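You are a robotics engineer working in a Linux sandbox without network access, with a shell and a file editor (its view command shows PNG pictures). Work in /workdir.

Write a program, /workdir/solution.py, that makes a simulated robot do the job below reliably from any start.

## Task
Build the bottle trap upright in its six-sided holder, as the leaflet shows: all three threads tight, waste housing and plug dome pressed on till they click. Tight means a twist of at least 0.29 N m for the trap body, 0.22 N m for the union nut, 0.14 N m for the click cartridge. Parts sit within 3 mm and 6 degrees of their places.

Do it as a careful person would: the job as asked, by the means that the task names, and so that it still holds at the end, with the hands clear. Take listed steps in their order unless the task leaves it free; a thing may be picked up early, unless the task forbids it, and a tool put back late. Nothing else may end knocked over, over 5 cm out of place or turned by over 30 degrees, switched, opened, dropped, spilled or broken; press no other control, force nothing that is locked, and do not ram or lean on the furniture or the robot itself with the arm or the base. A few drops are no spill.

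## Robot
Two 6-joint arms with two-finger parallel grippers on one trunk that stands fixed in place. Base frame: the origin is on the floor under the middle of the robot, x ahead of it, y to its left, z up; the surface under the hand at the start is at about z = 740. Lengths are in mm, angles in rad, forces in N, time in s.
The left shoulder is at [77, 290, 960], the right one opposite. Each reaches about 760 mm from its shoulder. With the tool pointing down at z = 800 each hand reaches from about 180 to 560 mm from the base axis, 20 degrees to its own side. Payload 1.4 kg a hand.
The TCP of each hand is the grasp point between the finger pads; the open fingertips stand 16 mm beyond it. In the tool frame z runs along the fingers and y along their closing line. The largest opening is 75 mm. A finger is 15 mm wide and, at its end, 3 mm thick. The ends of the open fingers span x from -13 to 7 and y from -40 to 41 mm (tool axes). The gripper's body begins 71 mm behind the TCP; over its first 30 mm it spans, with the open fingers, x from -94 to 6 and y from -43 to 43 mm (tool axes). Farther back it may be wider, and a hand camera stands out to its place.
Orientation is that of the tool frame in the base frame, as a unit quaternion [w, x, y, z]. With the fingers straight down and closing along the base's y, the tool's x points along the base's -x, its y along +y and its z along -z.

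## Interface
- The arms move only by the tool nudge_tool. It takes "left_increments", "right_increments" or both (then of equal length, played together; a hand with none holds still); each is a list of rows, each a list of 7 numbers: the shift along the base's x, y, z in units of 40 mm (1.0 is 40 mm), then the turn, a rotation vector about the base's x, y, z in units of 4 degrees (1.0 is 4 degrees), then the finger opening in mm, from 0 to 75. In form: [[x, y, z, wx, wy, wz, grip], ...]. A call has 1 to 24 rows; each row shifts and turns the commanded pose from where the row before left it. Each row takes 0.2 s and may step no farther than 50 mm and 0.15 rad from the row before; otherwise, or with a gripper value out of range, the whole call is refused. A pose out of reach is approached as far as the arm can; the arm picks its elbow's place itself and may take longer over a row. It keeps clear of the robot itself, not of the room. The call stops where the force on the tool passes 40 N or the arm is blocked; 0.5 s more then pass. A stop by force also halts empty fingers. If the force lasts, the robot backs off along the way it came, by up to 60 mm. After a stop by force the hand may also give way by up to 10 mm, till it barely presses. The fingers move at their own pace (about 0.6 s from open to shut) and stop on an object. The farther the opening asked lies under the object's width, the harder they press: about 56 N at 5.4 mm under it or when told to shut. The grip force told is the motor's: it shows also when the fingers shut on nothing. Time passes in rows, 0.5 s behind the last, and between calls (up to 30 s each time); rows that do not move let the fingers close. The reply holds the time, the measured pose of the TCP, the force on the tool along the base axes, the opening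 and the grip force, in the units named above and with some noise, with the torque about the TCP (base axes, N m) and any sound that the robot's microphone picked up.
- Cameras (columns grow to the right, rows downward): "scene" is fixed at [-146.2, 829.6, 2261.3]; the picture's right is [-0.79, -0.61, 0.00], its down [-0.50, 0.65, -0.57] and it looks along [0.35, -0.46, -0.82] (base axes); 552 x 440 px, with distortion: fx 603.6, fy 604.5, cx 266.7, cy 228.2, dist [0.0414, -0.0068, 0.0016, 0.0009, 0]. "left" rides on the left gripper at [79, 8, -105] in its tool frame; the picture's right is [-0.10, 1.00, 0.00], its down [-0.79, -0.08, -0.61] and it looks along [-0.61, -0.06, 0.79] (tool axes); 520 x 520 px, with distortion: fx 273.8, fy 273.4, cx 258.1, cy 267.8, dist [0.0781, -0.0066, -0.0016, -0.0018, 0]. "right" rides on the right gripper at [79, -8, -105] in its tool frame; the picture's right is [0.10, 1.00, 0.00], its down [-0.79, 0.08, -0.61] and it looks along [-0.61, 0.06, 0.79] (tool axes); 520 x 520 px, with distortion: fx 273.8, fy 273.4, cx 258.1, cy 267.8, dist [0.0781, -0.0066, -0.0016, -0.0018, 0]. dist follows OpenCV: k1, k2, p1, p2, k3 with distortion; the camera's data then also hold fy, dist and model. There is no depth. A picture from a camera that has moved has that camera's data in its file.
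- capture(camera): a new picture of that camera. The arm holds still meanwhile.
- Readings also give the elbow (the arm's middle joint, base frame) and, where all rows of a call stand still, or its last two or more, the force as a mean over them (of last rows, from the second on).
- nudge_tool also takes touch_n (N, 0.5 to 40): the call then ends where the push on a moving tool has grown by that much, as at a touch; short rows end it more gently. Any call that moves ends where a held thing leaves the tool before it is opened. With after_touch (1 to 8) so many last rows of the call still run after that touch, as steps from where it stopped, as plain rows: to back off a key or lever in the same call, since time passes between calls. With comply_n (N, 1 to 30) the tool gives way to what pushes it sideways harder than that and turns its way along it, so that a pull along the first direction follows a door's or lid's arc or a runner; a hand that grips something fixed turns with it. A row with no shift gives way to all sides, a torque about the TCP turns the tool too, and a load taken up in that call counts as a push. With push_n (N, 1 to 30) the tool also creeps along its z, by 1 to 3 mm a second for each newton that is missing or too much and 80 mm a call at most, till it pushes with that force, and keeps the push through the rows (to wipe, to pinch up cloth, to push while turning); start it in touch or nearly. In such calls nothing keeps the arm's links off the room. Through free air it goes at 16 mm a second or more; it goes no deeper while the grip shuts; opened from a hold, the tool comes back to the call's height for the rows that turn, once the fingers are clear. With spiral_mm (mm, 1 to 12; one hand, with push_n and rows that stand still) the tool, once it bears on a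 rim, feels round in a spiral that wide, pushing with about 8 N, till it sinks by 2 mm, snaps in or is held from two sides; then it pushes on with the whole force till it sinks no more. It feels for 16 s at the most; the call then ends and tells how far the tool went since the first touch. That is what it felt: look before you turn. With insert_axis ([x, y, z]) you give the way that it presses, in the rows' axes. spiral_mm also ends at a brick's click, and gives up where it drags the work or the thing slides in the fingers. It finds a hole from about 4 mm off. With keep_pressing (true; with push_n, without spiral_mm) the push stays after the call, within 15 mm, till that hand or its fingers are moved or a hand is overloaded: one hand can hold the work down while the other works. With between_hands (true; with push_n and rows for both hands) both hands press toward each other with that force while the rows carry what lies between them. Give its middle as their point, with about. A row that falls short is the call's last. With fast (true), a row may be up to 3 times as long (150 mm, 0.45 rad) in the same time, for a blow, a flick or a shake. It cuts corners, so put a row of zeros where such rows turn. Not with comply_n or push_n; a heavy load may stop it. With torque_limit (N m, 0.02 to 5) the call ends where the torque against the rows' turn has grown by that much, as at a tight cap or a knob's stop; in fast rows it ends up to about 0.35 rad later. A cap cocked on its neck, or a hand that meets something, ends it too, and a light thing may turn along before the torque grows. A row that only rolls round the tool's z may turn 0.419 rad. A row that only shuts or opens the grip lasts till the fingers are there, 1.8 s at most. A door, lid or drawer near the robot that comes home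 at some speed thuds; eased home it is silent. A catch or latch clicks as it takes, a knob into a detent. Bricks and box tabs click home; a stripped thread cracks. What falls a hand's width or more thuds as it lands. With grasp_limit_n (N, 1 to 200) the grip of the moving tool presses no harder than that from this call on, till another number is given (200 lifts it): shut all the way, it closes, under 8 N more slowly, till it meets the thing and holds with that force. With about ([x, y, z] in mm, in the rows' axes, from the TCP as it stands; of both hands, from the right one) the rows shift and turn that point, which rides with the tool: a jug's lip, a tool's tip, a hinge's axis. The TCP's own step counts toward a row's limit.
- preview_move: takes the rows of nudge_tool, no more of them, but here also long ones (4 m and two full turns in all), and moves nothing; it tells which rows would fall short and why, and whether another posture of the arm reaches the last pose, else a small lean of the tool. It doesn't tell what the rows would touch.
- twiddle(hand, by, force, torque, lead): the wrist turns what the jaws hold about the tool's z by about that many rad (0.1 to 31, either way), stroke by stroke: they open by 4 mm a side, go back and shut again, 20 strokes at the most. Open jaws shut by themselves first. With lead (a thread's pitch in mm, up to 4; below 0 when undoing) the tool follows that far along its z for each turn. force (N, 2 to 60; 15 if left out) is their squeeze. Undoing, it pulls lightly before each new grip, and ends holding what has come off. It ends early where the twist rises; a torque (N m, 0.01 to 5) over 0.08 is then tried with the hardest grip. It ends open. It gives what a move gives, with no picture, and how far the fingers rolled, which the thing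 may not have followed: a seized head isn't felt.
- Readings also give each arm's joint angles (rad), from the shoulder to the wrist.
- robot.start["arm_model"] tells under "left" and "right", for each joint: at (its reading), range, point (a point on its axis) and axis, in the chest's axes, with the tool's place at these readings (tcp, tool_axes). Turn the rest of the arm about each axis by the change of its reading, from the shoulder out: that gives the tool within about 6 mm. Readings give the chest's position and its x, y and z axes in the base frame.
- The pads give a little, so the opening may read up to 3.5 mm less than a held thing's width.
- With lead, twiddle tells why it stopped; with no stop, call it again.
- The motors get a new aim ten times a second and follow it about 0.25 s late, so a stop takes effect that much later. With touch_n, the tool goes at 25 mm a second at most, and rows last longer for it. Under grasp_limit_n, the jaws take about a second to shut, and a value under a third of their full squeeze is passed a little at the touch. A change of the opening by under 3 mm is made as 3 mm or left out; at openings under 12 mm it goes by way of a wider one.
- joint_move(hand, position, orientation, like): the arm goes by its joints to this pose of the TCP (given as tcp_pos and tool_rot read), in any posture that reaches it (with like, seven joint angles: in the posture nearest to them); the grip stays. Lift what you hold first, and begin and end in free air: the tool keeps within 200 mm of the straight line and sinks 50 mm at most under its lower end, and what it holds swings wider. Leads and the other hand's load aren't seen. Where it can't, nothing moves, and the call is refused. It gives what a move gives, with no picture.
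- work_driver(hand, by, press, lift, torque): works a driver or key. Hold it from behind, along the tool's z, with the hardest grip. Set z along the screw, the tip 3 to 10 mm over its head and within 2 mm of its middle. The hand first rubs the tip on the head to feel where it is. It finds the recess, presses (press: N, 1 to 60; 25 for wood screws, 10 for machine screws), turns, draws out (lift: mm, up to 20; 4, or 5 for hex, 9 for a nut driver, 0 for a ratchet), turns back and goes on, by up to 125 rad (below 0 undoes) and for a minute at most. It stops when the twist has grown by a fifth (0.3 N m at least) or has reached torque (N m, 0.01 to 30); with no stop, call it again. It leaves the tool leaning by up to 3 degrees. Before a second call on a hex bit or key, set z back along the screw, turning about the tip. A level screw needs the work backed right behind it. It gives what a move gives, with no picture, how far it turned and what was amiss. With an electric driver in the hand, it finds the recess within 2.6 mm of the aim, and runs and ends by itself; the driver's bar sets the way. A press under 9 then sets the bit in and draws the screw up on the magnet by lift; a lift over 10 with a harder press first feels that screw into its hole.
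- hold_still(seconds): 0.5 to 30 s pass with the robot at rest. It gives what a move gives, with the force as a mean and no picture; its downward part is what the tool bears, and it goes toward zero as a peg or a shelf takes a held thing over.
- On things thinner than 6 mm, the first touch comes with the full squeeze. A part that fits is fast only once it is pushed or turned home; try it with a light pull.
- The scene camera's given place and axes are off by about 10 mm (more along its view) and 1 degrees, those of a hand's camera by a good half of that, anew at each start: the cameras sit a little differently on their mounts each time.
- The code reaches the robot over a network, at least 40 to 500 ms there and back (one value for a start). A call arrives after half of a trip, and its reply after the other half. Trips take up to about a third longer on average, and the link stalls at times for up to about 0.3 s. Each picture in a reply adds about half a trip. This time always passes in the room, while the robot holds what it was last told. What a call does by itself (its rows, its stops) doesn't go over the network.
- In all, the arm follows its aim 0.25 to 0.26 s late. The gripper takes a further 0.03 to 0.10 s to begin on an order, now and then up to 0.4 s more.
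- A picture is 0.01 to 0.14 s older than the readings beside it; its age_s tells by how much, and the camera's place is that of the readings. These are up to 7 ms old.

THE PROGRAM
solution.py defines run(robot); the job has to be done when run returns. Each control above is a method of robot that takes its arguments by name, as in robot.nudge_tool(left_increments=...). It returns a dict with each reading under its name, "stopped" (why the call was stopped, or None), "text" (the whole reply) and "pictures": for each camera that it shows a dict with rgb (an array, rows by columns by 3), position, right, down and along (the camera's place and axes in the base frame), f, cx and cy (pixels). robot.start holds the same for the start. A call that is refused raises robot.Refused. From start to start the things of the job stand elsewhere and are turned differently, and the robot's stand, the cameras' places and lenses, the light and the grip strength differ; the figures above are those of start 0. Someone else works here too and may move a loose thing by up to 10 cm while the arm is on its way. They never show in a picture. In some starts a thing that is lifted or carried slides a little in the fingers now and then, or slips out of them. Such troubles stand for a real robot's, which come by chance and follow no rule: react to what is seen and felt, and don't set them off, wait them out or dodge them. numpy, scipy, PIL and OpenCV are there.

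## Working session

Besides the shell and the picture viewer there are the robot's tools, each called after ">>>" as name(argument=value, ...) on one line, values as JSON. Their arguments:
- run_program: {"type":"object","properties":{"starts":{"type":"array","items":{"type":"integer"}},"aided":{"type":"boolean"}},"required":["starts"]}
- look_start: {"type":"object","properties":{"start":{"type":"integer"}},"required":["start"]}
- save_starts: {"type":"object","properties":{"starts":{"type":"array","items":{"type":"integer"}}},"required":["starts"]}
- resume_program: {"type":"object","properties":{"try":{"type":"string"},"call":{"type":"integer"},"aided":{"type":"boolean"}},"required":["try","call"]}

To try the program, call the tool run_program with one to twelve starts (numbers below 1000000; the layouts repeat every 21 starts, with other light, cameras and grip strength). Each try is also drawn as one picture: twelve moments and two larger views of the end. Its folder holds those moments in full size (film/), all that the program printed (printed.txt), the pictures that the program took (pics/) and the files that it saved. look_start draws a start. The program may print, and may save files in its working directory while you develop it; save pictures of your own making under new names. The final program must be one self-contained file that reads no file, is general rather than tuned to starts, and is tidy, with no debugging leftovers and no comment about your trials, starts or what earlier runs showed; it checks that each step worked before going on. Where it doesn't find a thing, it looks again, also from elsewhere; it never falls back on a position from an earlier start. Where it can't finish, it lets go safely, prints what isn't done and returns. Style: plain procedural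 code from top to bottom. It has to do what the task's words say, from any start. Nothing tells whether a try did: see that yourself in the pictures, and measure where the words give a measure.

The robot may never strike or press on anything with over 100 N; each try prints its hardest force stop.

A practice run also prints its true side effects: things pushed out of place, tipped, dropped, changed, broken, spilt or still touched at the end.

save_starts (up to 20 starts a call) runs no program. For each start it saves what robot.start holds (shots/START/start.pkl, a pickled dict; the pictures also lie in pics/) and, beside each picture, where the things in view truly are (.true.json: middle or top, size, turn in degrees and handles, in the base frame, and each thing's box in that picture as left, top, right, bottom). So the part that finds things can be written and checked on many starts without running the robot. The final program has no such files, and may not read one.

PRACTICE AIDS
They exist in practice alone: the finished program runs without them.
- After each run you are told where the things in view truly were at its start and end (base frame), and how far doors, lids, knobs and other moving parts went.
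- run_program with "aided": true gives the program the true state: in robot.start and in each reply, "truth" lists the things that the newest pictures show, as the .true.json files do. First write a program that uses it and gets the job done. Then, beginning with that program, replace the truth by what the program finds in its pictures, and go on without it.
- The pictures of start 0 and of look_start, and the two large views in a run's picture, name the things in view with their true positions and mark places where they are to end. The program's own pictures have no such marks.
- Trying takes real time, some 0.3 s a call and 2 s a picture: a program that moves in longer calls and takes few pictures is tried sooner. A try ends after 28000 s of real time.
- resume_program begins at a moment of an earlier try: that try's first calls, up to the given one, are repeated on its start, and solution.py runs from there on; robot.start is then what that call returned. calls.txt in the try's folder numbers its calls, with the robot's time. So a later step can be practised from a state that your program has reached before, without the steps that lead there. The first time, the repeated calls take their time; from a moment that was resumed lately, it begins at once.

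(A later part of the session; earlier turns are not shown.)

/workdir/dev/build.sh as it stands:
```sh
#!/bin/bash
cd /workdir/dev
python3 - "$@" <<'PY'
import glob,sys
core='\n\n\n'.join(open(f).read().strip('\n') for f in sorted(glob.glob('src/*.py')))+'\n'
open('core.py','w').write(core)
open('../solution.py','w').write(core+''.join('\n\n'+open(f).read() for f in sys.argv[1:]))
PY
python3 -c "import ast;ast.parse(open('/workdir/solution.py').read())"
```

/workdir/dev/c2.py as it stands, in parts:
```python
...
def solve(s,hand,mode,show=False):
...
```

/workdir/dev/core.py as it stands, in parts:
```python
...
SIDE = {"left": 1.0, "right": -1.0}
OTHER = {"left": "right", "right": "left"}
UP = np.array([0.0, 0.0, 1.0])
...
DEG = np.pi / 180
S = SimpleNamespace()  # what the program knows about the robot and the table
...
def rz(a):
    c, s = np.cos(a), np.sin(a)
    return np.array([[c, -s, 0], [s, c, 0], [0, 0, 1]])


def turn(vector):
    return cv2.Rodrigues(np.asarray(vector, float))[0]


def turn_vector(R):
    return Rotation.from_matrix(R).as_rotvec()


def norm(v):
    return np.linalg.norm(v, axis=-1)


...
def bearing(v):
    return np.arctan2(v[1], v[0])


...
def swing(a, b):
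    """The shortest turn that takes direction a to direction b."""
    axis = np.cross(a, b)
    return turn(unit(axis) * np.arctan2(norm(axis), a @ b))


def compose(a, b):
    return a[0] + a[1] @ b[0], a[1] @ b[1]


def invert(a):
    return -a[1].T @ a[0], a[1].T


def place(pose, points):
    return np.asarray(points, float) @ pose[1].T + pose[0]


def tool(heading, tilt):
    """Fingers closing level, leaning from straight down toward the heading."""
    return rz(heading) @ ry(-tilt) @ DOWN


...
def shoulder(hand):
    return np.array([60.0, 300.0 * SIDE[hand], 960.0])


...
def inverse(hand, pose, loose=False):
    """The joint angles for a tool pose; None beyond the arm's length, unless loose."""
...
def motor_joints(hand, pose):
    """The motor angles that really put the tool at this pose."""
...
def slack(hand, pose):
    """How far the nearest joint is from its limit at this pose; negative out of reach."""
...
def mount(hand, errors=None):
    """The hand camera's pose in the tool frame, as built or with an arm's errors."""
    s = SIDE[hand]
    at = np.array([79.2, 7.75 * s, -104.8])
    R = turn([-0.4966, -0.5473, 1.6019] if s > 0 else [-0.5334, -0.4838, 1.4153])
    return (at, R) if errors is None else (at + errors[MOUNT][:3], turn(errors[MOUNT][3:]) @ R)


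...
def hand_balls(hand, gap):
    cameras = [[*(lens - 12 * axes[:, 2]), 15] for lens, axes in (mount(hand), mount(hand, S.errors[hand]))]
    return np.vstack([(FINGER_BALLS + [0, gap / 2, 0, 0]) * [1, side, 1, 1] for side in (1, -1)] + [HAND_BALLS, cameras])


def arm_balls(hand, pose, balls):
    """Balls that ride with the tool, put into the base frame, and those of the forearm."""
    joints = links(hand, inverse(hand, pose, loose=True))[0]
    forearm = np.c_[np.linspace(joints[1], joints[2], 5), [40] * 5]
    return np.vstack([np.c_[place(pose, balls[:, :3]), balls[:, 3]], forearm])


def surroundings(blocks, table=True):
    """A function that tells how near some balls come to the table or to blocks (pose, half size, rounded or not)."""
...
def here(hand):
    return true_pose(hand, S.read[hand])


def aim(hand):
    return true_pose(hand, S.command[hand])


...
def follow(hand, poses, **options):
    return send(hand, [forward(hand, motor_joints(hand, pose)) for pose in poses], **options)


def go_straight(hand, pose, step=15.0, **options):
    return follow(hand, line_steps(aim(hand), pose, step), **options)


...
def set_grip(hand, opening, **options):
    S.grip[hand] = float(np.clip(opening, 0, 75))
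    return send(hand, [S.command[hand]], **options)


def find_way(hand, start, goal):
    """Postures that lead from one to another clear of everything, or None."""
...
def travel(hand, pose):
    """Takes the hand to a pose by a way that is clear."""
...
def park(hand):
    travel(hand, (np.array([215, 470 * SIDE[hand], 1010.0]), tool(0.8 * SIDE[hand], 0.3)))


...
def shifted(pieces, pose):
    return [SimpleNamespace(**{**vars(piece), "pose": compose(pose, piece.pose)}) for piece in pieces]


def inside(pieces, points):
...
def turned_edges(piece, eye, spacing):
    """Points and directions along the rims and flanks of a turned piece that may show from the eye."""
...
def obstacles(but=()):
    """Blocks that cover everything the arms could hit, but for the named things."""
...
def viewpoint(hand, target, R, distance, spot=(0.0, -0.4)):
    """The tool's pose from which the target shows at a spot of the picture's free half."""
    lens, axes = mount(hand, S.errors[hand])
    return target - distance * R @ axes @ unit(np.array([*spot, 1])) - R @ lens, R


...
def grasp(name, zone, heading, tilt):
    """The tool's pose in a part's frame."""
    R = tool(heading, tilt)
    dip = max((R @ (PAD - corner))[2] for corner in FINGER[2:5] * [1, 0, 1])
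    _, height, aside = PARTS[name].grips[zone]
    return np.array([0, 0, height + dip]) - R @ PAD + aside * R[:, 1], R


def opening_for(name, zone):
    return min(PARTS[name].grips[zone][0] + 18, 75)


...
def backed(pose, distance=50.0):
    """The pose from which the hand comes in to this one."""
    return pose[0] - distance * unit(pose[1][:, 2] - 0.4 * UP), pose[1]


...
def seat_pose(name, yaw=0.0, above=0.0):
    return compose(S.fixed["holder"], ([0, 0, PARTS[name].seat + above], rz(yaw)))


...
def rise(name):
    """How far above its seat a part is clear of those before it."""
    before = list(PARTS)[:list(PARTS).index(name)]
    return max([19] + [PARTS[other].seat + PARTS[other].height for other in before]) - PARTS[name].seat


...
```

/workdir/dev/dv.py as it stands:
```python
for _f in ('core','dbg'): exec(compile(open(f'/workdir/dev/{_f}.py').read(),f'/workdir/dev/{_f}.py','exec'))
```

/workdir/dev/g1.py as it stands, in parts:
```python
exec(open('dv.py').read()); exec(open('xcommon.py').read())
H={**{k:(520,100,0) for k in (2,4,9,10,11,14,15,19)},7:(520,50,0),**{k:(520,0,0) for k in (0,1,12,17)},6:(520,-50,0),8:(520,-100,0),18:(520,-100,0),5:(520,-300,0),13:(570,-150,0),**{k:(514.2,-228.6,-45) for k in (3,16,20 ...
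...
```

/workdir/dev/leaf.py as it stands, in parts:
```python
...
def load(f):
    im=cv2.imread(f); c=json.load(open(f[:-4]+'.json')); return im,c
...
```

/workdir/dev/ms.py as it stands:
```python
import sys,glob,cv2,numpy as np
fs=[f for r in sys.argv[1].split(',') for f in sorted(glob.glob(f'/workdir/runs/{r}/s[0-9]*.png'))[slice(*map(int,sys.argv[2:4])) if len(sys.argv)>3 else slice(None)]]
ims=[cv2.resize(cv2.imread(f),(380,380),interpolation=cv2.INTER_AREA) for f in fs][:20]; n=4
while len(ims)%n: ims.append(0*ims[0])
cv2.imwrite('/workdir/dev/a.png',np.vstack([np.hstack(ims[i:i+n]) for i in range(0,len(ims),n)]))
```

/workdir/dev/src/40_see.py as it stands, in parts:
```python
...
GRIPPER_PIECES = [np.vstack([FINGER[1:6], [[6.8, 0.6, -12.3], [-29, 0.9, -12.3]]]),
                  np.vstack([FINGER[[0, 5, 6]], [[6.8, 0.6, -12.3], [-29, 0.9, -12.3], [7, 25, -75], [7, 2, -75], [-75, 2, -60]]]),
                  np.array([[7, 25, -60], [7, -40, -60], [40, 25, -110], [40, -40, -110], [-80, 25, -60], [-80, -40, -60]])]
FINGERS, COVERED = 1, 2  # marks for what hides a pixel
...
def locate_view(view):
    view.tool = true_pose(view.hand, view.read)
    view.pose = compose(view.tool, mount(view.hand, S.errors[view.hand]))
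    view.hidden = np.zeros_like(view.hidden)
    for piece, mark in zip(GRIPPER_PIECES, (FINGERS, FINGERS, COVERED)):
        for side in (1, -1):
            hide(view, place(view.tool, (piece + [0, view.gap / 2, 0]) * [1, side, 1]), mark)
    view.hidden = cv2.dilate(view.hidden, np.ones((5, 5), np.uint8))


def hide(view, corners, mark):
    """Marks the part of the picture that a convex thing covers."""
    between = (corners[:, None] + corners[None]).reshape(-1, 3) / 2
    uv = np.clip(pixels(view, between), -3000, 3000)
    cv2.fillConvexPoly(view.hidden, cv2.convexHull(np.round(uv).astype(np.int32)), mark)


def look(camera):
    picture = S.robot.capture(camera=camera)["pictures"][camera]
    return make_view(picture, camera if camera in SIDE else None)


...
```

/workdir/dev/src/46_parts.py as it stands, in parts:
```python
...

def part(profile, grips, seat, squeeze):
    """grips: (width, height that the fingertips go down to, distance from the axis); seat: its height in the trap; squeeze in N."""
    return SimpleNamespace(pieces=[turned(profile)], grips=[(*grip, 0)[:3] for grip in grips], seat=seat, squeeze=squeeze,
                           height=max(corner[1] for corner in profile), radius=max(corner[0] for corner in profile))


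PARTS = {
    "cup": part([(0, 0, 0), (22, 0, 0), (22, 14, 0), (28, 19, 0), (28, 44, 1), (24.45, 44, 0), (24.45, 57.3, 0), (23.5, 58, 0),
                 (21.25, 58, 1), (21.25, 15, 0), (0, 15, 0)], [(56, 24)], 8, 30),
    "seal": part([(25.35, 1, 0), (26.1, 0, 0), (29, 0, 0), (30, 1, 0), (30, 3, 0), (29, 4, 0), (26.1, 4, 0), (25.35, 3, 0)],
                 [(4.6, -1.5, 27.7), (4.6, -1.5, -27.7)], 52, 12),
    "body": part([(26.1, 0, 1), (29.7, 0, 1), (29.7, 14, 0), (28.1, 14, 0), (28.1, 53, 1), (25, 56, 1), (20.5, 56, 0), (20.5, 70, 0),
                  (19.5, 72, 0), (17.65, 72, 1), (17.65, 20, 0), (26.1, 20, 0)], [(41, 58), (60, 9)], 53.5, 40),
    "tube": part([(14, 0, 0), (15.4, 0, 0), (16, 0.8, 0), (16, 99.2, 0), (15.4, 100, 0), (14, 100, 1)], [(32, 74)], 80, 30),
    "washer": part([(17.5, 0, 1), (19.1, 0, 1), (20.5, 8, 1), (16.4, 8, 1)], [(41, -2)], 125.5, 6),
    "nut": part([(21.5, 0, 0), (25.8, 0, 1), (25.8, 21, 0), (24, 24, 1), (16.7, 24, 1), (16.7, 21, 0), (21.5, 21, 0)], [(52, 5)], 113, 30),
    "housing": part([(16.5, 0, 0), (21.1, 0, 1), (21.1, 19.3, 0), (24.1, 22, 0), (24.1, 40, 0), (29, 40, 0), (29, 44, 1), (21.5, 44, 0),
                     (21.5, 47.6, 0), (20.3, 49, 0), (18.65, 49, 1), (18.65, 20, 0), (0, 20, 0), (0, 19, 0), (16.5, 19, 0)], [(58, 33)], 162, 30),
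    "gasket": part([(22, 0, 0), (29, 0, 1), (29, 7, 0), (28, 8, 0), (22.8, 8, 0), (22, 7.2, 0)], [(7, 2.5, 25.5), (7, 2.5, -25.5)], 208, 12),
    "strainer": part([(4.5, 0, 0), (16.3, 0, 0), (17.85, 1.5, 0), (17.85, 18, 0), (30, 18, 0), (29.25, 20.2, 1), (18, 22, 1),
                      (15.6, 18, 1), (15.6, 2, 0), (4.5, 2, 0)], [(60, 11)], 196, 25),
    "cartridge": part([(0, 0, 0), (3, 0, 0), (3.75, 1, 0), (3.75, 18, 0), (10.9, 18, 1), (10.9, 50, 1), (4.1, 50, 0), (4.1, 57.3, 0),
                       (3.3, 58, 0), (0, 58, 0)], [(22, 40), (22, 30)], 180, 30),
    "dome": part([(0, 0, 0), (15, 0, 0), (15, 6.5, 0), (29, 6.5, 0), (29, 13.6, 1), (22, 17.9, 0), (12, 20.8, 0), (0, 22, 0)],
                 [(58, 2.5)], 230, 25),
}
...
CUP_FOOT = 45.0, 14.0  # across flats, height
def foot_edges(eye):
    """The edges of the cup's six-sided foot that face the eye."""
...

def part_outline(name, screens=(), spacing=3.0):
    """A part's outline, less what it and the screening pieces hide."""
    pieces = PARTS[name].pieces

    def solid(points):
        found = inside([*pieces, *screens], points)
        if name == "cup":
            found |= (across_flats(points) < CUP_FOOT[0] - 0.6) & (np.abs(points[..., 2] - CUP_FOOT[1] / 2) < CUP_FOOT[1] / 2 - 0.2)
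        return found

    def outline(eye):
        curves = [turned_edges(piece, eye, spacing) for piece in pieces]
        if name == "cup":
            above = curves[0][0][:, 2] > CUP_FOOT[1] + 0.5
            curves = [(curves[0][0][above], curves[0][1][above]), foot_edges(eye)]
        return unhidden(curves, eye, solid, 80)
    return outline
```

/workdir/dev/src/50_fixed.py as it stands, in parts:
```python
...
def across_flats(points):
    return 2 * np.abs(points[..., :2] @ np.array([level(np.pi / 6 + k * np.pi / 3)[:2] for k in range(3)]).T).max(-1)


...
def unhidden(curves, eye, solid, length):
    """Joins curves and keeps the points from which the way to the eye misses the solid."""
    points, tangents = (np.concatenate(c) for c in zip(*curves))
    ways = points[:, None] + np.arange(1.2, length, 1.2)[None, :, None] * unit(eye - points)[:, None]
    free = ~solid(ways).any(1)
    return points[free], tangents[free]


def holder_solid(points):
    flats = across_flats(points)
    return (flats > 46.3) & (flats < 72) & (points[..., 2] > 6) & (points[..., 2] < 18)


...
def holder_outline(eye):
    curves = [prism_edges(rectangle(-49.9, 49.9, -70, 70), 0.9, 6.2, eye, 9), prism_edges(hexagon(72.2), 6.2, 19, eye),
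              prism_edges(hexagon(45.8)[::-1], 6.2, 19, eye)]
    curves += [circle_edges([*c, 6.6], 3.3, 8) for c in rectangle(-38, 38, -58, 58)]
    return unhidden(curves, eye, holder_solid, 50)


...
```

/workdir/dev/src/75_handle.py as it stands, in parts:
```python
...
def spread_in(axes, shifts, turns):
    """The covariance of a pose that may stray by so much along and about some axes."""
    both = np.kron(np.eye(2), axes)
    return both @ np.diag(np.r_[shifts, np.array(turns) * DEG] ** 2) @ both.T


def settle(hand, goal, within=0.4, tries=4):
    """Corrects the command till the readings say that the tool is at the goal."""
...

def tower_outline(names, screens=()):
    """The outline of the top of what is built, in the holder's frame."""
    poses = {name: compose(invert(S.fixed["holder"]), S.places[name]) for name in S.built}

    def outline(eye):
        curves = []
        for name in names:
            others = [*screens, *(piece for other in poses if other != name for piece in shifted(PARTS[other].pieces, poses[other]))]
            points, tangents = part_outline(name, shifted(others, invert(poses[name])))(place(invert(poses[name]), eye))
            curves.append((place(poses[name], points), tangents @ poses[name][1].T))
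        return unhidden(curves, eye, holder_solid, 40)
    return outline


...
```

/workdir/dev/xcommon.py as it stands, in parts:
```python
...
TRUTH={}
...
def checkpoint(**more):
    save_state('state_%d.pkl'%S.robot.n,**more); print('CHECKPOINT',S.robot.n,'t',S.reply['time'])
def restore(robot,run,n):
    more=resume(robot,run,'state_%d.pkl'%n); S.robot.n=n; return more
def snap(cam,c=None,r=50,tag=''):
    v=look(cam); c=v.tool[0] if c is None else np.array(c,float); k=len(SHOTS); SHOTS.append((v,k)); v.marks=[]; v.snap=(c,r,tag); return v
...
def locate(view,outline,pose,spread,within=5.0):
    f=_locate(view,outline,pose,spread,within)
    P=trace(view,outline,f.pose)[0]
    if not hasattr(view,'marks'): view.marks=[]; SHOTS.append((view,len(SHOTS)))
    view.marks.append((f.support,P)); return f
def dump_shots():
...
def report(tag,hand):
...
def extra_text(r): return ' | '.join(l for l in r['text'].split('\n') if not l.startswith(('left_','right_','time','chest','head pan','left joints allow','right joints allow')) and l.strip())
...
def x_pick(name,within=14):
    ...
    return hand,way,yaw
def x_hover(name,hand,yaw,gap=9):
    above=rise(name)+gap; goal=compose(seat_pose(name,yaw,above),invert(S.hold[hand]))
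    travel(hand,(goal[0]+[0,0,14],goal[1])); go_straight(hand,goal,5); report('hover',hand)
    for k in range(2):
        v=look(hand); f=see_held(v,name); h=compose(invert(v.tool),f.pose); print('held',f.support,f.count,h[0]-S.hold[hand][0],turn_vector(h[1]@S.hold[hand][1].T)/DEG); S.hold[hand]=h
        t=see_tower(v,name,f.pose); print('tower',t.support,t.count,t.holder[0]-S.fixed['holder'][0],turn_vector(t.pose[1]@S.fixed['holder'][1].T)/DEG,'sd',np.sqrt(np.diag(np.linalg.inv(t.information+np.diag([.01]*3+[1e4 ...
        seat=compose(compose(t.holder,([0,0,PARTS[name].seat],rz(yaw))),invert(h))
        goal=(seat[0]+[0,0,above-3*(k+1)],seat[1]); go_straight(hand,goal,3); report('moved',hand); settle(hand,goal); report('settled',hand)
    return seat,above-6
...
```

```bash
cd /workdir/dev; python3 - <<'E'
s=open('src/40_see.py').read()
s=s.replace('''    view.hidden = np.zeros_like(view.hidden)
    for piece, mark in zip(GRIPPER_PIECES, (FINGERS, FINGERS, COVERED)):
        for side in (1, -1):
            hide(view, place(view.tool, (piece + [0, view.gap / 2, 0]) * [1, side, 1]), mark)
    view.hidden = cv2.dilate(view.hidden, np.ones((5, 5), np.uint8))
''','''    view.hidden = np.zeros_like(view.hidden)
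    for piece, mark in zip(GRIPPER_PIECES, (FINGERS, FINGERS, COVERED)):
        for side in (1, -1):
            hide(view, place(view.tool, (piece + [0, view.gap / 2, 0]) * [1, side, 1]), mark)


def hide_hand(view, hand, point):
    """Marks where the other hand's fingers stand in front of a point."""
    for side in (1, -1):
        pieces = [place(here(hand), (piece + [0, S.gap[hand] / 2, 0]) * [1, side, 1]) for piece in GRIPPER_PIECES]
        if norm((pieces[0][1] - view.pose[0])[:2]) < norm((point - view.pose[0])[:2]) + 5:
            for piece in pieces:
                hide(view, piece, COVERED, 3)
''')
s=s.replace('''def hide(view, corners, mark):''','''def hide(view, corners, mark, margin=2):''')
s=s.replace('''    cv2.fillConvexPoly(view.hidden, cv2.convexHull(np.round(uv).astype(np.int32)), mark)''','''    hull = cv2.convexHull(np.round(uv).astype(np.int32))
    cv2.fillConvexPoly(view.hidden, hull, mark)
    cv2.polylines(view.hidden, [hull], True, mark, 2 * margin)''')
open('src/40_see.py','w').write(s)

s=open('src/46_parts.py').read()
s=s.replace("def part(profile, grips, seat, squeeze):","def part(profile, grips, seat, squeeze, mate):").replace("seat=seat, squeeze=squeeze,","seat=seat, squeeze=squeeze, mate=mate,")
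for a,b in (("8, 30)",'8, 30, "holder")'),("52, 12)",'52, 12, "cup")'),("53.5, 40)",'55.5, 40, "cup")'),("80, 30)",'82, 30, "body")'),("125.5, 6)",'127.5, 6, "tube")'),("113, 30)",'115, 30, "tube")'),("162, 30)",'164, 30, "tube")'),("208, 12)",'208, 12, "housing")'),("196, 25)",'198, 25, "housing")'),("180, 30)",'182, 30, "strainer")'),("230, 25)",'232, 25, "cartridge")')):
    assert s.count('], '+a)==1,a
    s=s.replace('], '+a,'], '+b)
i=s.index('def part_outline')
s=s[:i]+'''def part_outline(name, others=(), pose=(np.zeros(3), np.eye(3)), anchor=0.0, spacing=3.0):
    """The outline of a part or the holder at a pose, less what it and other parts (name, pose) hide.

    It is given about the point at the height anchor on the part's axis.
    """
    pieces = PARTS[name].pieces if name in PARTS else []
    screens = [piece for other, at in others for piece in shifted(PARTS[other].pieces, compose(invert(pose), at))]

    def solid(points):
        found = inside([*pieces, *screens], points)
        if name == "cup":
            found |= (across_flats(points) < CUP_FOOT[0] - 0.6) & (np.abs(points[..., 2] - CUP_FOOT[1] / 2) < CUP_FOOT[1] / 2 - 0.2)
            if "holder" in S.fixed and norm((pose[0] - S.fixed["holder"][0])[:2]) < 20:
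                found |= holder_solid(place(compose(invert(S.fixed["holder"]), pose), points))
        return found

    def outline(eye):
        eye = eye + anchor * UP
        curves = [turned_edges(piece, eye, spacing) for piece in pieces] or [holder_outline(eye)]
        if name == "cup":
            above = curves[0][0][:, 2] > CUP_FOOT[1] + 0.5
            curves = [(curves[0][0][above], curves[0][1][above]), foot_edges(eye)]
        points, tangents = unhidden(curves, eye, solid, 100)
        return points - anchor * UP, tangents
    return outline
'''
open('src/46_parts.py','w').write(s)

s=open('src/75_handle.py').read()
s=s[:s.index('def tower_outline')]+'''def top_of(name):
    return PARTS[name].height if name in PARTS else HOLDER_TOP


def see_in_tower(view, name, pose, anchor, others, lean, within):
    """Finds a part at the tower: the point at the height anchor on its axis and its turn, each with its covariance."""
    spin = 3 if name in ("holder", "cup", "body") else 0.01
    start = place(pose, anchor * UP), pose[1]
    fit = locate(view, part_outline(name, others, pose, anchor), start, spread_in(pose[1], [within] * 3, [lean, lean, spin]), within)
    sight = fit.pose[0] - view.pose[0]
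    prior = np.diag([30.0 ** -2] * 3 + [(lean * DEG) ** -2] * 2 + [(spin * DEG) ** -2])
    spread = 2 * np.linalg.inv(fit.information + prior)
    fit.place_spread = spread[:3, :3] + 0.15 ** 2 * np.eye(3) + 0.015 ** 2 * np.outer(sight, sight)
    fit.turn_spread = spread[3:, 3:] + (0.3 * DEG) ** 2 * np.eye(3)
    return fit


def blend(values, spreads):
    weights = [np.linalg.inv(spread) for spread in spreads]
    return np.linalg.solve(sum(weights), sum(weight @ value for weight, value in zip(weights, values)))


def survey_joint(name, pose, views, lean=3.0, within=5.0):
    """Measures how a part stands to the one that it goes on: the way from that one's top to its foot, and the turns of both."""
    mate = PARTS[name].mate
    below = [(other, S.places[other]) for other in S.built if other not in (name, mate)]
    base = S.places[mate] if mate in PARTS else S.fixed[mate]
    pairs = [(see_in_tower(view, name, pose, 0, below + [(mate, base)] * (mate in PARTS), lean, within),
              see_in_tower(view, mate, base, top_of(mate), below + [(name, pose)], 1.5 if mate == "tube" else 0.5, within)) for view in views]
    pairs = [pair for pair in pairs if min(fit.support for fit in pair) > 0.35 and min(fit.count for fit in pair) > 10]
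    if not pairs:
        return None
    offset = blend([a.pose[0] - b.pose[0] for a, b in pairs], [a.place_spread + b.place_spread for a, b in pairs])
    turns = [turn(blend([turn_vector(pair[k].pose[1] @ start.T) for pair in pairs], [pair[k].turn_spread for pair in pairs])) @ start
             for k, start in enumerate((pose[1], base[1]))]
    return SimpleNamespace(offset=offset, turn=turns[0], mate_turn=turns[1], views=len(pairs))


def watch(hand, target, worker):
    """Takes a hand to where its camera sees a target from the side of the other hand, which goes through the worker poses."""
    other = OTHER[hand]
    its_balls = np.vstack([arm_balls(other, pose, hand_balls(other, 75)) for pose in worker])
    its_sight = bearing(target - place(worker[0], mount(other)[0]))
    nearest, balls, choices = surroundings(obstacles()), hand_balls(hand, S.gap[hand]), []
    for heading in np.arange(0, 360, 10) * DEG:
        for distance, tilt in ((200, 10), (200, 20), (240, 20), (290, 20), (350, 20), (240, 35), (290, 35), (420, 25)):
            pose = viewpoint(hand, target, tool(heading, tilt * DEG), distance, (0, -0.35 if tilt < 30 else 0.0 - 0.2))
            if slack(hand, pose) > 0.08:
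                own = arm_balls(hand, pose, balls)
                sight = np.linspace(place(pose, mount(hand)[0]), target, 12)[:-3]
                apart = (cdist(own[:, :3], its_balls[:, :3]) - its_balls[:, 3] - own[:, 3:]).min()
                if apart > 30 and nearest(own) > 20 and (cdist(sight, its_balls[:, :3]) - its_balls[:, 3]).min() > 10:
                    choices.append((abs(np.sin(heading - its_sight)) / distance * min(slack(hand, pose), 0.3) ** 0.2, pose))
    for _, pose in sorted(choices, key=lambda choice: -choice[0])[:3]:
        if find_way(hand, inverse(hand, S.command[hand], True), motor_joints(hand, pose)):
            travel(hand, pose)
            return True
    return False


def look_at_joint(hand, point, watched):
    views = [look(hand)]
    if watched:
        views.append(look(OTHER[hand]))
        hide_hand(views[1], hand, point)
    return views
'''
open('src/75_handle.py','w').write(s)
s=open('src/50_fixed.py').read()
s+="HOLDER_TOP = 19.0\n"
open('src/50_fixed.py','w').write(s)

s=open('xcommon.py').read()
s=s[:s.index('def x_hover')]+'''def pj(tag,j): print(tag,'views',j.views,'offset',j.offset,'lean',j.turn[:2,2]/DEG,'mate lean',j.mate_turn[:2,2]/DEG,'spin %.1f'%(bearing(j.mate_turn.T@j.turn[:,0])/DEG)) if j else print(tag,None)
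def x_align(name,hand,yaw,gap):
    """foot of the part gap above its mate's top"""
    held=compose(here(hand),S.hold[hand]); j=survey_joint(name,held,look_at_joint(hand,held[0],True)); pj('joint',j)
    mate=PARTS[name].mate; print('   truth',TRUTH[name]['centre'],TRUTH[name]['foot_top_z'],TRUTH[name]['tilt'],TRUTH.get(mate))
    if j is None: return held,None
    S.hold[hand]=compose(invert(here(hand)),(held[0],j.turn))
    R=j.mate_turn@rz(yaw) if name=='cup' else swing(j.turn[:,2],UP)@j.turn
    goal=compose((held[0]-j.offset+gap*UP,R),invert(S.hold[hand]))
    at,Rh=here(hand); c=aim(hand); go_straight(hand,(c[0]+goal[0]-at,goal[1]@Rh.T@c[1]),3); settle(hand,goal); report('aligned',hand)
    return goal,j
def x_hover(name,hand,yaw,gap=10):
    mate=PARTS[name].mate; top=(PARTS[mate].seat if mate in PARTS else 0)+top_of(mate)
    above=max(rise(name),top-PARTS[name].seat)+gap; goal=compose(seat_pose(name,yaw,above),invert(S.hold[hand]))
    travel(hand,(goal[0]+[0,0,14],goal[1])); go_straight(hand,goal,5); report('hover',hand)
    print('watch',watch(OTHER[hand],S.fixed['holder'][0]+top*UP,[goal,(goal[0]-above*UP,goal[1]),backed((goal[0]-above*UP,goal[1]))]),here(OTHER[hand])[0])
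def x_down(hand,goal,depth,free=0,step=3,stop=4.5):
    """from goal straight down; xy feedback for the first `free` mm"""
    z=0; lag0=(aim(hand)[0]-here(hand)[0])[2]; top=aim(hand)[0][2]
    while z<depth:
        c=aim(hand); e=(goal[0]-here(hand)[0])*[1,1,0]*(0.7 if z<=free else 0); z=min(z+step,depth)
        follow(hand,[(np.r_[(c[0]+e)[:2],top-z],c[1])]); r=S.reply
        print('%5.1f'%z,'moved',here(hand)[0]-goal[0],'F',r[hand+'_contact_force'],'T',r[hand+'_torque'],r['stopped'] or '',extra_text(r))
        if (here(hand)[0]-aim(hand)[0])[2]+lag0>stop: break
def x_release(name,hand,way,yaw):
    if not PARTS[name].grips[0][2]: go_straight(hand,here(hand))
    set_grip(hand,opening_for(name,way[0]) if not PARTS[name].grips[0][2] else 14); S.load[hand]=np.zeros((0,4)); S.places[name]=seat_pose(name,yaw)
    if name not in S.built: S.built.append(name)
    go_straight(hand,backed(aim(hand)),10); x_check(name,hand)
def x_check(name,hand):
    j=survey_joint(name,S.places[name],look_at_joint(hand,S.places[name][0],True)); pj('after',j); mate=PARTS[name].mate
    if j: print('   seat seen %.1f'%(j.offset[2]+top_of(mate)+(PARTS[mate].seat if mate in PARTS else 0)),'model',PARTS[name].seat)
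    print('   truth',TRUTH[name])
'''
open('xcommon.py','w').write(s)
E
cat > e5.py <<'E'
def run(robot):
    try:
        more=restore(robot,'011_start19',125); hand='left'; name='seal'; way,yaw=more['way'],more['yaw']
        x_hover(name,hand,yaw)
        x_align(name,hand,yaw,6); goal,j=x_align(name,hand,yaw,3.0); x_align(name,hand,yaw,2.0); checkpoint()
        x_release(name,hand,way,yaw); checkpoint()
    finally: dump_shots()
E
./build.sh xcommon.py e5.py
```

```text
(no output)
```

>>> resume_program(try="011_start19", call=125, aided=true)

```text
start 19: the program ran to its end; ended at 221 s after 28 calls; force stops 0; side effects: none; picture: runs/013_start19/film.png
truly, at the start (base frame, mm): trap cup middle [647.0, 428.0, 769.0], turned 82.0 degrees; cup seal middle [465.0, -67.0, 756.0], turned -90.0 degrees; dip tube middle [522.0, 420.0, 790.0], turned -92.0 degrees; cone washer middle [463.0, -145.0, 758.0], turned -93.0 degrees; basin gasket middle [607.0, -31.0, 744.0], turned -7.0 degrees; waste strainer middle [302.0, -277.0, 751.0], turned 104.0 degrees; trap body middle [423.0, 502.0, 766.0], turned 141.0 degrees; union nut middle [358.0, 261.0, 752.0], turned 175.0 degrees; waste housing middle [365.0, 160.0, 764.0], turned -86.0 degrees; click cartridge middle [410.0, 5.0, 751.0], turned -144.0 degrees; plug dome middle [616.0, -311.0, 751.0], turned 50.0 degrees
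truly, at the end (base frame, mm): trap cup middle [520.0, 99.0, 777.0], turned 30.0 degrees; cup seal middle [521.0, 100.0, 794.0], turned -15.0 degrees; dip tube middle [522.0, 420.0, 790.0], turned -92.0 degrees; cone washer middle [463.0, -145.0, 758.0], turned -93.0 degrees; basin gasket middle [607.0, -31.0, 744.0], turned -7.0 degrees; waste strainer middle [302.0, -277.0, 751.0], turned 104.0 degrees; trap body middle [423.0, 502.0, 766.0], turned 141.0 degrees; union nut middle [358.0, 261.0, 752.0], turned 175.0 degrees; waste housing middle [365.0, 160.0, 764.0], turned -86.0 degrees; click cartridge middle [410.0, 5.0, 751.0], turned -144.0 degrees; plug dome middle [616.0, -311.0, 751.0], turned 50.0 degrees; leaflet middle [813.0, 90.0, 873.0], turned -95.0 degrees
hover      t193 at [525.79 128.15 833.45] lag [ 1.82 -3.02  1.1 ] [-0.16 -0.14 -0.02] F [-1.3, 0.2, 1.0] T [0.01, 0.03, -0.03] gap 3.2 28.0  
watch True [491.38   5.75 886.83]
joint views 2 offset [-3.6   3.37  9.91] lean [ 0.16 -0.46] mate lean [0.16 0.1 ] spin -83.3
   truth [517.0, 103.0, 818.0] [815.0, 821.0] 1 {'name': 'trap cup', 'centre': [520.0, 100.0, 777.0], 'size': [56.0, 56.0, 58.0], 'yaw': 30.0, 'tilt': 0, 'foot_top_z': [748.0, 806.0]}
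aligned    t205 at [530.15 124.66 828.51] lag [ 0.87 -2.96  1.5 ] [-0.19 -0.03  0.23] F [-1.2, 0.3, 0.0] T [0.02, 0.02, 0.0] gap 3.2 27.3  
joint views 2 offset [ 0.98 -0.01  6.38] lean [-0.05 -0.09] mate lean [0.24 0.1 ] spin -83.9
   truth [521.0, 100.0, 815.0] [812.0, 817.0] 1 {'name': 'trap cup', 'centre': [520.0, 100.0, 777.0], 'size': [56.0, 56.0, 58.0], 'yaw': 30.0, 'tilt': 0, 'foot_top_z': [748.0, 806.0]}
aligned    t211 at [529.13 124.47 823.83] lag [ 2.28 -2.44  2.99] [-0.37 -0.21 -0.04] F [4.7, -2.7, -1.7] T [0.01, 0.0, 0.01] gap 3.2 27.3  
joint views 2 offset [0.03 0.4  1.47] lean [0.07 0.05] mate lean [ 0.21 -0.07] spin -83.3
   truth [520.0, 100.0, 810.0] [807.0, 812.0] 1 {'name': 'trap cup', 'centre': [520.0, 100.0, 777.0], 'size': [56.0, 56.0, 58.0], 'yaw': 30.0, 'tilt': 0, 'foot_top_z': [748.0, 806.0]}
aligned    t217 at [529.02 123.46 825.04] lag [ 1.6  -1.16  2.  ] [-0.22 -0.18  0.16] F [3.3, -1.2, -2.3] T [-0.06, -0.03, -0.06] gap 3.2 27.1  
CHECKPOINT 149 t 216.8
after views 2 offset [ -0.06   0.66 -14.31] lean [ 0.42 -0.09] mate lean [0.2  0.21] spin -83.3
   seat seen 51.7 model 52
   truth {'name': 'cup seal', 'centre': [521.0, 100.0, 794.0], 'size': [60.0, 60.0, 4.0], 'yaw': -15.0, 'tilt': 0, 'foot_top_z': [792.0, 796.0]}
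CHECKPOINT 153 t 219.7
```

```bash
cd /workdir/dev; cat > e5.py <<'E'
def run(robot):
    try:
        more=restore(robot,'013_start19',153); park('right'); name='body'
        hand,way,yaw=x_pick(name); print(TRUTH[name]); checkpoint(hand=hand,way=way,yaw=yaw)
        x_hover(name,hand,yaw)
        x_align(name,hand,yaw,6); goal,j=x_align(name,hand,yaw,3.0); checkpoint(hand=hand,way=way,yaw=yaw,goal=goal)
        x_down(hand,goal,21,3,2,3.5); held=compose(here(hand),S.hold[hand]); pj('down',survey_joint(name,held,look_at_joint(hand,held[0],True))); print(TRUTH[name]); checkpoint(hand=hand,way=way,yaw=yaw)
    finally: dump_shots()
E
./build.sh xcommon.py e5.py
```

```text
(no output)
```

>>> resume_program(try="013_start19", call=153, aided=true)

```text
start 19: the program ran to its end; ended at 277 s after 46 calls; force stops 0; side effects: bt body is still touched; picture: runs/014_start19/film.png
truly, at the start (base frame, mm): trap cup middle [647.0, 428.0, 769.0], turned 82.0 degrees; cup seal middle [465.0, -67.0, 756.0], turned -90.0 degrees; dip tube middle [522.0, 420.0, 790.0], turned -92.0 degrees; cone washer middle [463.0, -145.0, 758.0], turned -93.0 degrees; basin gasket middle [607.0, -31.0, 744.0], turned -7.0 degrees; waste strainer middle [302.0, -277.0, 751.0], turned 104.0 degrees; trap body middle [423.0, 502.0, 766.0], turned 141.0 degrees; union nut middle [358.0, 261.0, 752.0], turned 175.0 degrees; waste housing middle [365.0, 160.0, 764.0], turned -86.0 degrees; click cartridge middle [410.0, 5.0, 751.0], turned -144.0 degrees; plug dome middle [616.0, -311.0, 751.0], turned 50.0 degrees
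truly, at the end (base frame, mm): trap cup middle [521.0, 100.0, 777.0], turned 29.0 degrees; cup seal middle [521.0, 101.0, 794.0], turned -18.0 degrees; dip tube middle [522.0, 420.0, 790.0], turned -92.0 degrees; cone washer middle [463.0, -145.0, 758.0], turned -93.0 degrees; basin gasket middle [607.0, -31.0, 744.0], turned -7.0 degrees; waste strainer middle [302.0, -277.0, 751.0], turned 104.0 degrees; trap body middle [520.0, 110.0, 838.0], turned 98.0 degrees; union nut middle [358.0, 261.0, 752.0], turned 175.0 degrees; waste housing middle [365.0, 160.0, 764.0], turned -86.0 degrees; click cartridge middle [410.0, 5.0, 751.0], turned -144.0 degrees; plug dome middle [616.0, -311.0, 751.0], turned 50.0 degrees; leaflet middle [813.0, 90.0, 873.0], turned -95.0 degrees
closed     t244 at [455.76 517.73 774.47] lag [ 1.25 -2.62  1.2 ] [0.05 0.01 0.19] F [-3.6, -1.8, -0.4] T [0.02, -0.05, 0.02] gap 39.2 35.2  
lifted     t246 at [456.61 520.23 826.38] lag [ 1.64 -2.43  4.15] [ 0.04 -0.25  0.09] F [-3.4, -2.1, -1.5] T [0.05, -0.03, 0.07] gap 39.2 35.1  
held 0.6864308303486107 209 [-0.1   0.61  0.08] [-0.32  0.47  0.38]
{'name': 'trap body', 'centre': [425.0, 504.0, 818.0], 'size': [77.0, 60.0, 72.0], 'yaw': 141.0, 'tilt': 92, 'foot_top_z': [778.0, 858.0]}
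CHECKPOINT 171 t 246.2
hover      t255 at [513.02  96.12 878.03] lag [ 2.29 -2.53  2.98] [ 0.   -0.34 -0.1 ] F [-2.1, 2.2, 0.7] T [0.01, 0.03, -0.01] gap 39.2 34.6  
watch False [ 215.33 -470.5  1009.53]
joint views 1 offset [-1.86  0.1   9.11] lean [-0.22 -0.13] mate lean [ 0.75 -0.18] spin 39.1
   truth [516.0, 109.0, 851.0] [815.0, 887.0] 0 {'name': 'trap cup', 'centre': [520.0, 99.0, 777.0], 'size': [56.0, 56.0, 58.0], 'yaw': 30.0, 'tilt': 0, 'foot_top_z': [748.0, 806.0]}
aligned    t261 at [515.44  96.38 874.29] lag [ 0.6  -1.49  3.27] [-0.37 -0.52 -0.24] F [1.4, -1.6, -2.3] T [0.05, -0.02, 0.02] gap 39.2 35.3  
joint views 1 offset [-2.56  0.05 -0.3 ] lean [ 0.12 -0.01] mate lean [-0.3  -0.23] spin 37.7
   truth [518.0, 110.0, 847.0] [810.0, 883.0] 0 {'name': 'trap cup', 'centre': [520.0, 99.0, 777.0], 'size': [56.0, 56.0, 58.0], 'yaw': 30.0, 'tilt': 0, 'foot_top_z': [748.0, 806.0]}
aligned    t267 at [518.32  95.98 877.56] lag [ 0.66 -1.67  2.64] [-0.37 -0.6   0.05] F [0.2, 0.0, -0.8] T [-0.03, 0.0, -0.01] gap 39.2 34.8  
CHECKPOINT 188 t 267.2
  2.0 moved [-0.24 -0.45 -2.38] F [-0.4, -0.8, 2.1] T [0.0, 0.04, 0.03]  
  4.0 moved [-0.34 -0.54 -4.17] F [0.5, 0.0, 2.0] T [0.03, 0.04, -0.04]  
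  6.0 moved [-0.33  0.36 -6.36] F [0.7, -0.8, 0.0] T [-0.01, 0.02, 0.02]  
  8.0 moved [-0.32  0.96 -8.25] F [-2.7, 1.8, 2.0] T [0.02, 0.01, -0.01]  
 10.0 moved [ -0.62   0.86 -10.04] F [-2.2, 0.8, 2.9] T [-0.02, 0.06, 0.05]  
 12.0 moved [ -0.23   0.47 -10.44] F [-2.8, 1.2, 2.1] T [-0.02, 0.13, -0.06]  
 14.0 moved [  0.25   0.71 -10.72] F [-2.8, 1.3, 3.9] T [-0.07, 0.22, -0.11]  
 16.0 moved [ -0.25   0.41 -12.64] F [-2.9, 1.3, 3.0] T [0.06, 0.03, 0.03]  
 18.0 moved [  0.04   0.33 -13.03] F [-3.4, 1.8, 5.4] T [0.05, 0.23, -0.05]  
down views 1 offset [ 5.82  3.77 -7.82] lean [1.03 0.87] mate lean [0.03 0.01] spin 39.2
{'name': 'trap body', 'centre': [520.0, 110.0, 838.0], 'size': [77.0, 60.0, 72.0], 'yaw': 98.0, 'tilt': 1, 'foot_top_z': [801.0, 875.0]}
CHECKPOINT 199 t 275.9
```

```bash
cd /workdir; head -c 2500 runs/014_start19/printed.txt; cd dev; python3 ms.py 014_start19
```

```text
== body left 0 [-75.68  86.  ] 97.69656177215543
seen 0.7215226617854117 230 [ 5.17  0.   -0.9 ] [-0.57 -1.49 -0.98]
at part    t234 at [452.08 521.87 774.33] lag [ 2.22 -2.24  0.15] [-0.26 -0.35  0.07] F [-0.5, -0.2, 1.3] T [0.02, 0.01, -0.01] gap 58.6 0.0  
settled    t238 at [453.75 519.86 773.86] lag [ 2.73 -2.58  2.71] [ 0.02 -0.    0.17] F [3.7, 1.9, -1.4] T [0.0, 0.01, -0.03] gap 58.6 0.0  
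seen 0.6465262758962392 215 [ 0.33 -1.47 -0.46] [ 0.21  0.09 -0.24]
settled    t242 at [454.05 517.84 774.05] lag [ 2.96 -2.73  1.62] [ 0.14 -0.19  0.09] F [-6.7, -4.3, 0.8] T [0.03, -0.04, 0.03] gap 58.6 0.0  
hold err [-0.66 -0.18  0.19]
closed     t244 at [455.76 517.73 774.47] lag [ 1.25 -2.62  1.2 ] [0.05 0.01 0.19] F [-3.6, -1.8, -0.4] T [0.02, -0.05, 0.02] gap 39.2 35.2  
lifted     t246 at [456.61 520.23 826.38] lag [ 1.64 -2.43  4.15] [ 0.04 -0.25  0.09] F [-3.4, -2.1, -1.5] T [0.05, -0.03, 0.07] gap 39.2 35.1  
held 0.6864308303486107 209 [-0.1   0.61  0.08] [-0.32  0.47  0.38]
{'name': 'trap body', 'centre': [425.0, 504.0, 818.0], 'size': [77.0, 60.0, 72.0], 'yaw': 141.0, 'tilt': 92, 'foot_top_z': [778.0, 858.0]}
CHECKPOINT 171 t 246.2
hover      t255 at [513.02  96.12 878.03] lag [ 2.29 -2.53  2.98] [ 0.   -0.34 -0.1 ] F [-2.1, 2.2, 0.7] T [0.01, 0.03, -0.01] gap 39.2 34.6  
watch False [ 215.33 -470.5  1009.53]
joint views 1 offset [-1.86  0.1   9.11] lean [-0.22 -0.13] mate lean [ 0.75 -0.18] spin 39.1
   truth [516.0, 109.0, 851.0] [815.0, 887.0] 0 {'name': 'trap cup', 'centre': [520.0, 99.0, 777.0], 'size': [56.0, 56.0, 58.0], 'yaw': 30.0, 'tilt': 0, 'foot_top_z': [748.0, 806.0]}
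aligned    t261 at [515.44  96.38 874.29] lag [ 0.6  -1.49  3.27] [-0.37 -0.52 -0.24] F [1.4, -1.6, -2.3] T [0.05, -0.02, 0.02] gap 39.2 35.3  
joint views 1 offset [-2.56  0.05 -0.3 ] lean [ 0.12 -0.01] mate lean [-0.3  -0.23] spin 37.7
   truth [518.0, 110.0, 847.0] [810.0, 883.0] 0 {'name': 'trap cup', 'centre': [520.0, 99.0, 777.0], 'size': [56.0, 56.0, 58.0], 'yaw': 30.0, 'tilt': 0, 'foot_top_z': [748.0, 806.0]}
aligned    t267 at [518.32  95.98 877.56] lag [ 0.66 -1.67  2.64] [-0.37 -0.6   0.05] F [0.2, 0.0, -0.8] T [-0.03, 0.0, -0.01] gap 39.2 34.8  
CHECKPOINT 188 t 267.2
  2.0 moved [-0.24 -0.45 -2.38] F [-0.4, -0.8, 2.1] T [0.0, 0.04, 0.03]  
  4.0 moved [-0.34 -0.54 -4.17] F [0.5, 0.0, 2.0] T [0.03, 0.04, -0.04]  
  6.0 moved [-0.33  0.36 -6.36] F [0.7, -0.8, 0.0] T [-0.01, 0.02, 0.02]  
  8.0 moved [-0.32  0.96 -8.25] F [-2.7, 1.8, 2.0] T [0.02, 0.01, -0.01]  
```

View /workdir/dev/a.png

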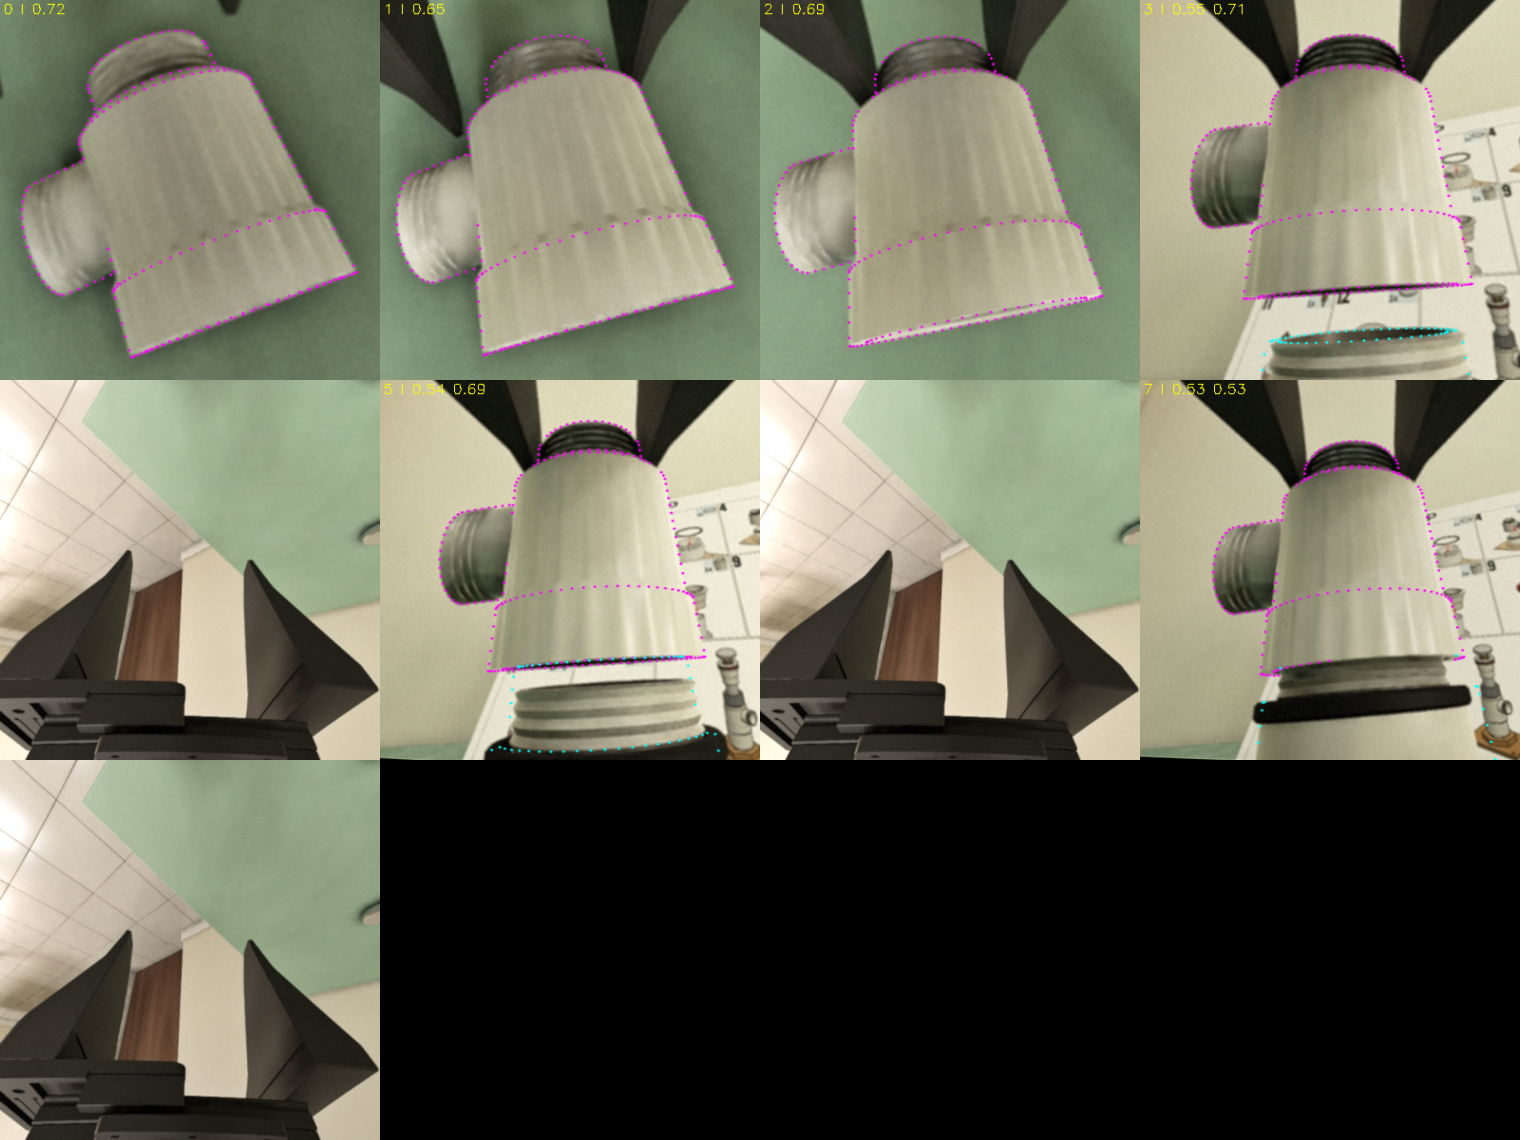

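```bash
cd /workdir/dev; cat > w1.py <<'E'
exec(open('dv.py').read())
d,T,more=pickle.load(open('/workdir/runs/014_start19/state_188.pkl','rb')); vars(S).update(d)
goal=more['goal']; hand='right'; other='left'; target=S.fixed['holder'][0]+66*UP
worker=[goal,(goal[0]-20*UP,goal[1]),backed((goal[0]-20*UP,goal[1]))]
its_balls = np.vstack([arm_balls(other, pose, hand_balls(other, 75)) for pose in worker])
nearest, balls = surroundings(obstacles()), hand_balls(hand, S.gap[hand])
print(bearing(target - place(worker[0], mount(other)[0]))/DEG)
for heading in np.arange(0, 360, 10) * DEG:
    for distance, tilt in ((200, 10), (240, 20), (290, 20), (290, 35), (420, 25)):
        pose = viewpoint(hand, target, tool(heading, tilt * DEG), distance, (0, -0.35 if tilt < 30 else 0.0 - 0.2))
        if slack(hand, pose) > 0.08:
            own = arm_balls(hand, pose, balls)
            sight = np.linspace(place(pose, mount(hand)[0]), target, 12)[:-3]
            print(round(heading/DEG),distance,tilt,pose[0],'apart %.0f near %.0f sight %.0f'%((cdist(own[:, :3], its_balls[:, :3]) - its_balls[:, 3] - own[:, 3:]).min(),nearest(own),(cdist(sight, its_balls[:, :3]) - its_balls[:, 3]).min()))
E
python3 w1.py | head -50
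cat >> xcommon.py <<'E'
def stroke_pose(name,axis,heading,tilt,zone=0): return compose((axis,np.eye(3)),grasp(name,zone,heading,tilt))
def x_strokes(name,hands=SIDE):
    best=[]; axis=S.places[name][0]; nearest=surroundings(obstacles([name]))
    for hand in hands:
        balls=hand_balls(hand,opening_for(name,0)); mid=bearing(axis-shoulder(hand))
        for tilt in (0,12,22,30,37,45,52,60):
            ok=[slack(hand,p)>0.06 and nearest(arm_balls(hand,p,balls))>0.5 for p in (stroke_pose(name,axis,mid+a*DEG,tilt*DEG) for a in range(-110,111,5))]
            run=0
            for k,o in enumerate(ok):
                run=run+1 if o else 0
                best.append((run,-abs(tilt-25),hand,tilt*DEG,mid+(-110+5*k)*DEG))
    run,_,hand,tilt,hi=max(best); print('strokes',hand,tilt/DEG,hi/DEG,5*run-5); return hand,tilt,hi,hi-(5*run-5)*DEG
E
cat > e5.py <<'E'
def run(robot):
    try:
        more=restore(robot,'014_start19',199); name='body'; hand=more['hand']
        x_release(name,hand,more['way'],more['yaw']); S.places[name]=seat_pose(name,more['yaw'],5.5)
        hand,tilt,hi,lo=x_strokes(name); lo=max(lo,hi-120*DEG); axis=S.places[name][0]+[-0.5,0.5,0]
        travel(hand,backed(stroke_pose(name,axis,hi,tilt))); go_straight(hand,stroke_pose(name,axis,hi,tilt),10); snap(hand,None,60); print(TRUTH[name]); checkpoint(hand=hand,tilt=tilt,hi=hi,lo=lo,axis=axis)
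        for k in range(8):
            set_grip(hand,0,grasp_limit_n=12); report('closed',hand); T=[];Z=[]
            for a in np.arange(hi,lo+1e-3,-20*DEG):
                r=follow(hand,[stroke_pose(name,axis-[0,0,0.7],a-d*DEG,tilt) for d in (5,10,15,20)]); T.append(r[hand+'_torque'][2]); Z.append(here(hand)[0][2])
                if extra_text(r): print(extra_text(r))
            snap(hand,None,60); print('T',np.array(T),'Z',np.array(Z),TRUTH[name]['yaw'],TRUTH[name]['foot_top_z'],TRUTH[name]['tilt'],r[hand+'_contact_force'])
            axis[2]=here(hand)[0][2]-stroke_pose(name,0*axis,lo,tilt)[0][2]
            set_grip(hand,55); follow(hand,[stroke_pose(name,axis,a,tilt) for a in np.linspace(lo,hi,17)[1:]]); checkpoint(hand=hand,tilt=tilt,hi=hi,lo=lo,axis=axis)
    finally: dump_shots()
E
./build.sh xcommon.py e5.py
```

```text
16.825298323495847
0 290 35 [384.88  92.66 909.97] apart -37 near 99 sight -37
10 290 35 [387.71  68.66 909.97] apart -47 near 105 sight -10
20 290 35 [394.67  45.52 909.97] apart -43 near 119 sight -29
20 420 25 [ 355.37   30.88 1056.56] apart 32 near 220 sight -22
30 290 35 [405.55  23.94 909.97] apart -45 near 133 sight -3
30 420 25 [ 369.39    2.69 1056.56] apart 22 near 231 sight -9
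40 290 35 [420.     4.58 909.97] apart -32 near 133 sight -0
40 420 25 [ 388.08  -22.63 1056.56] apart 28 near 249 sight -5
50 290 35 [437.6  -11.98 909.97] apart -14 near 133 sight 6
50 420 25 [ 410.89  -44.32 1056.56] apart 46 near 251 sight -4
60 290 35 [457.8  -25.23 909.97] apart -11 near 133 sight 5
60 420 25 [ 437.11  -61.71 1056.56] apart 70 near 240 sight -6
70 290 35 [480.   -34.78 909.97] apart -8 near 136 sight 10
80 290 35 [503.52 -40.32 909.97] apart 13 near 141 sight 17
90 290 35 [527.65 -41.69 909.97] apart 29 near 141 sight 23
350 290 35 [386.25 116.78 909.97] apart -21 near 101 sight -1
```

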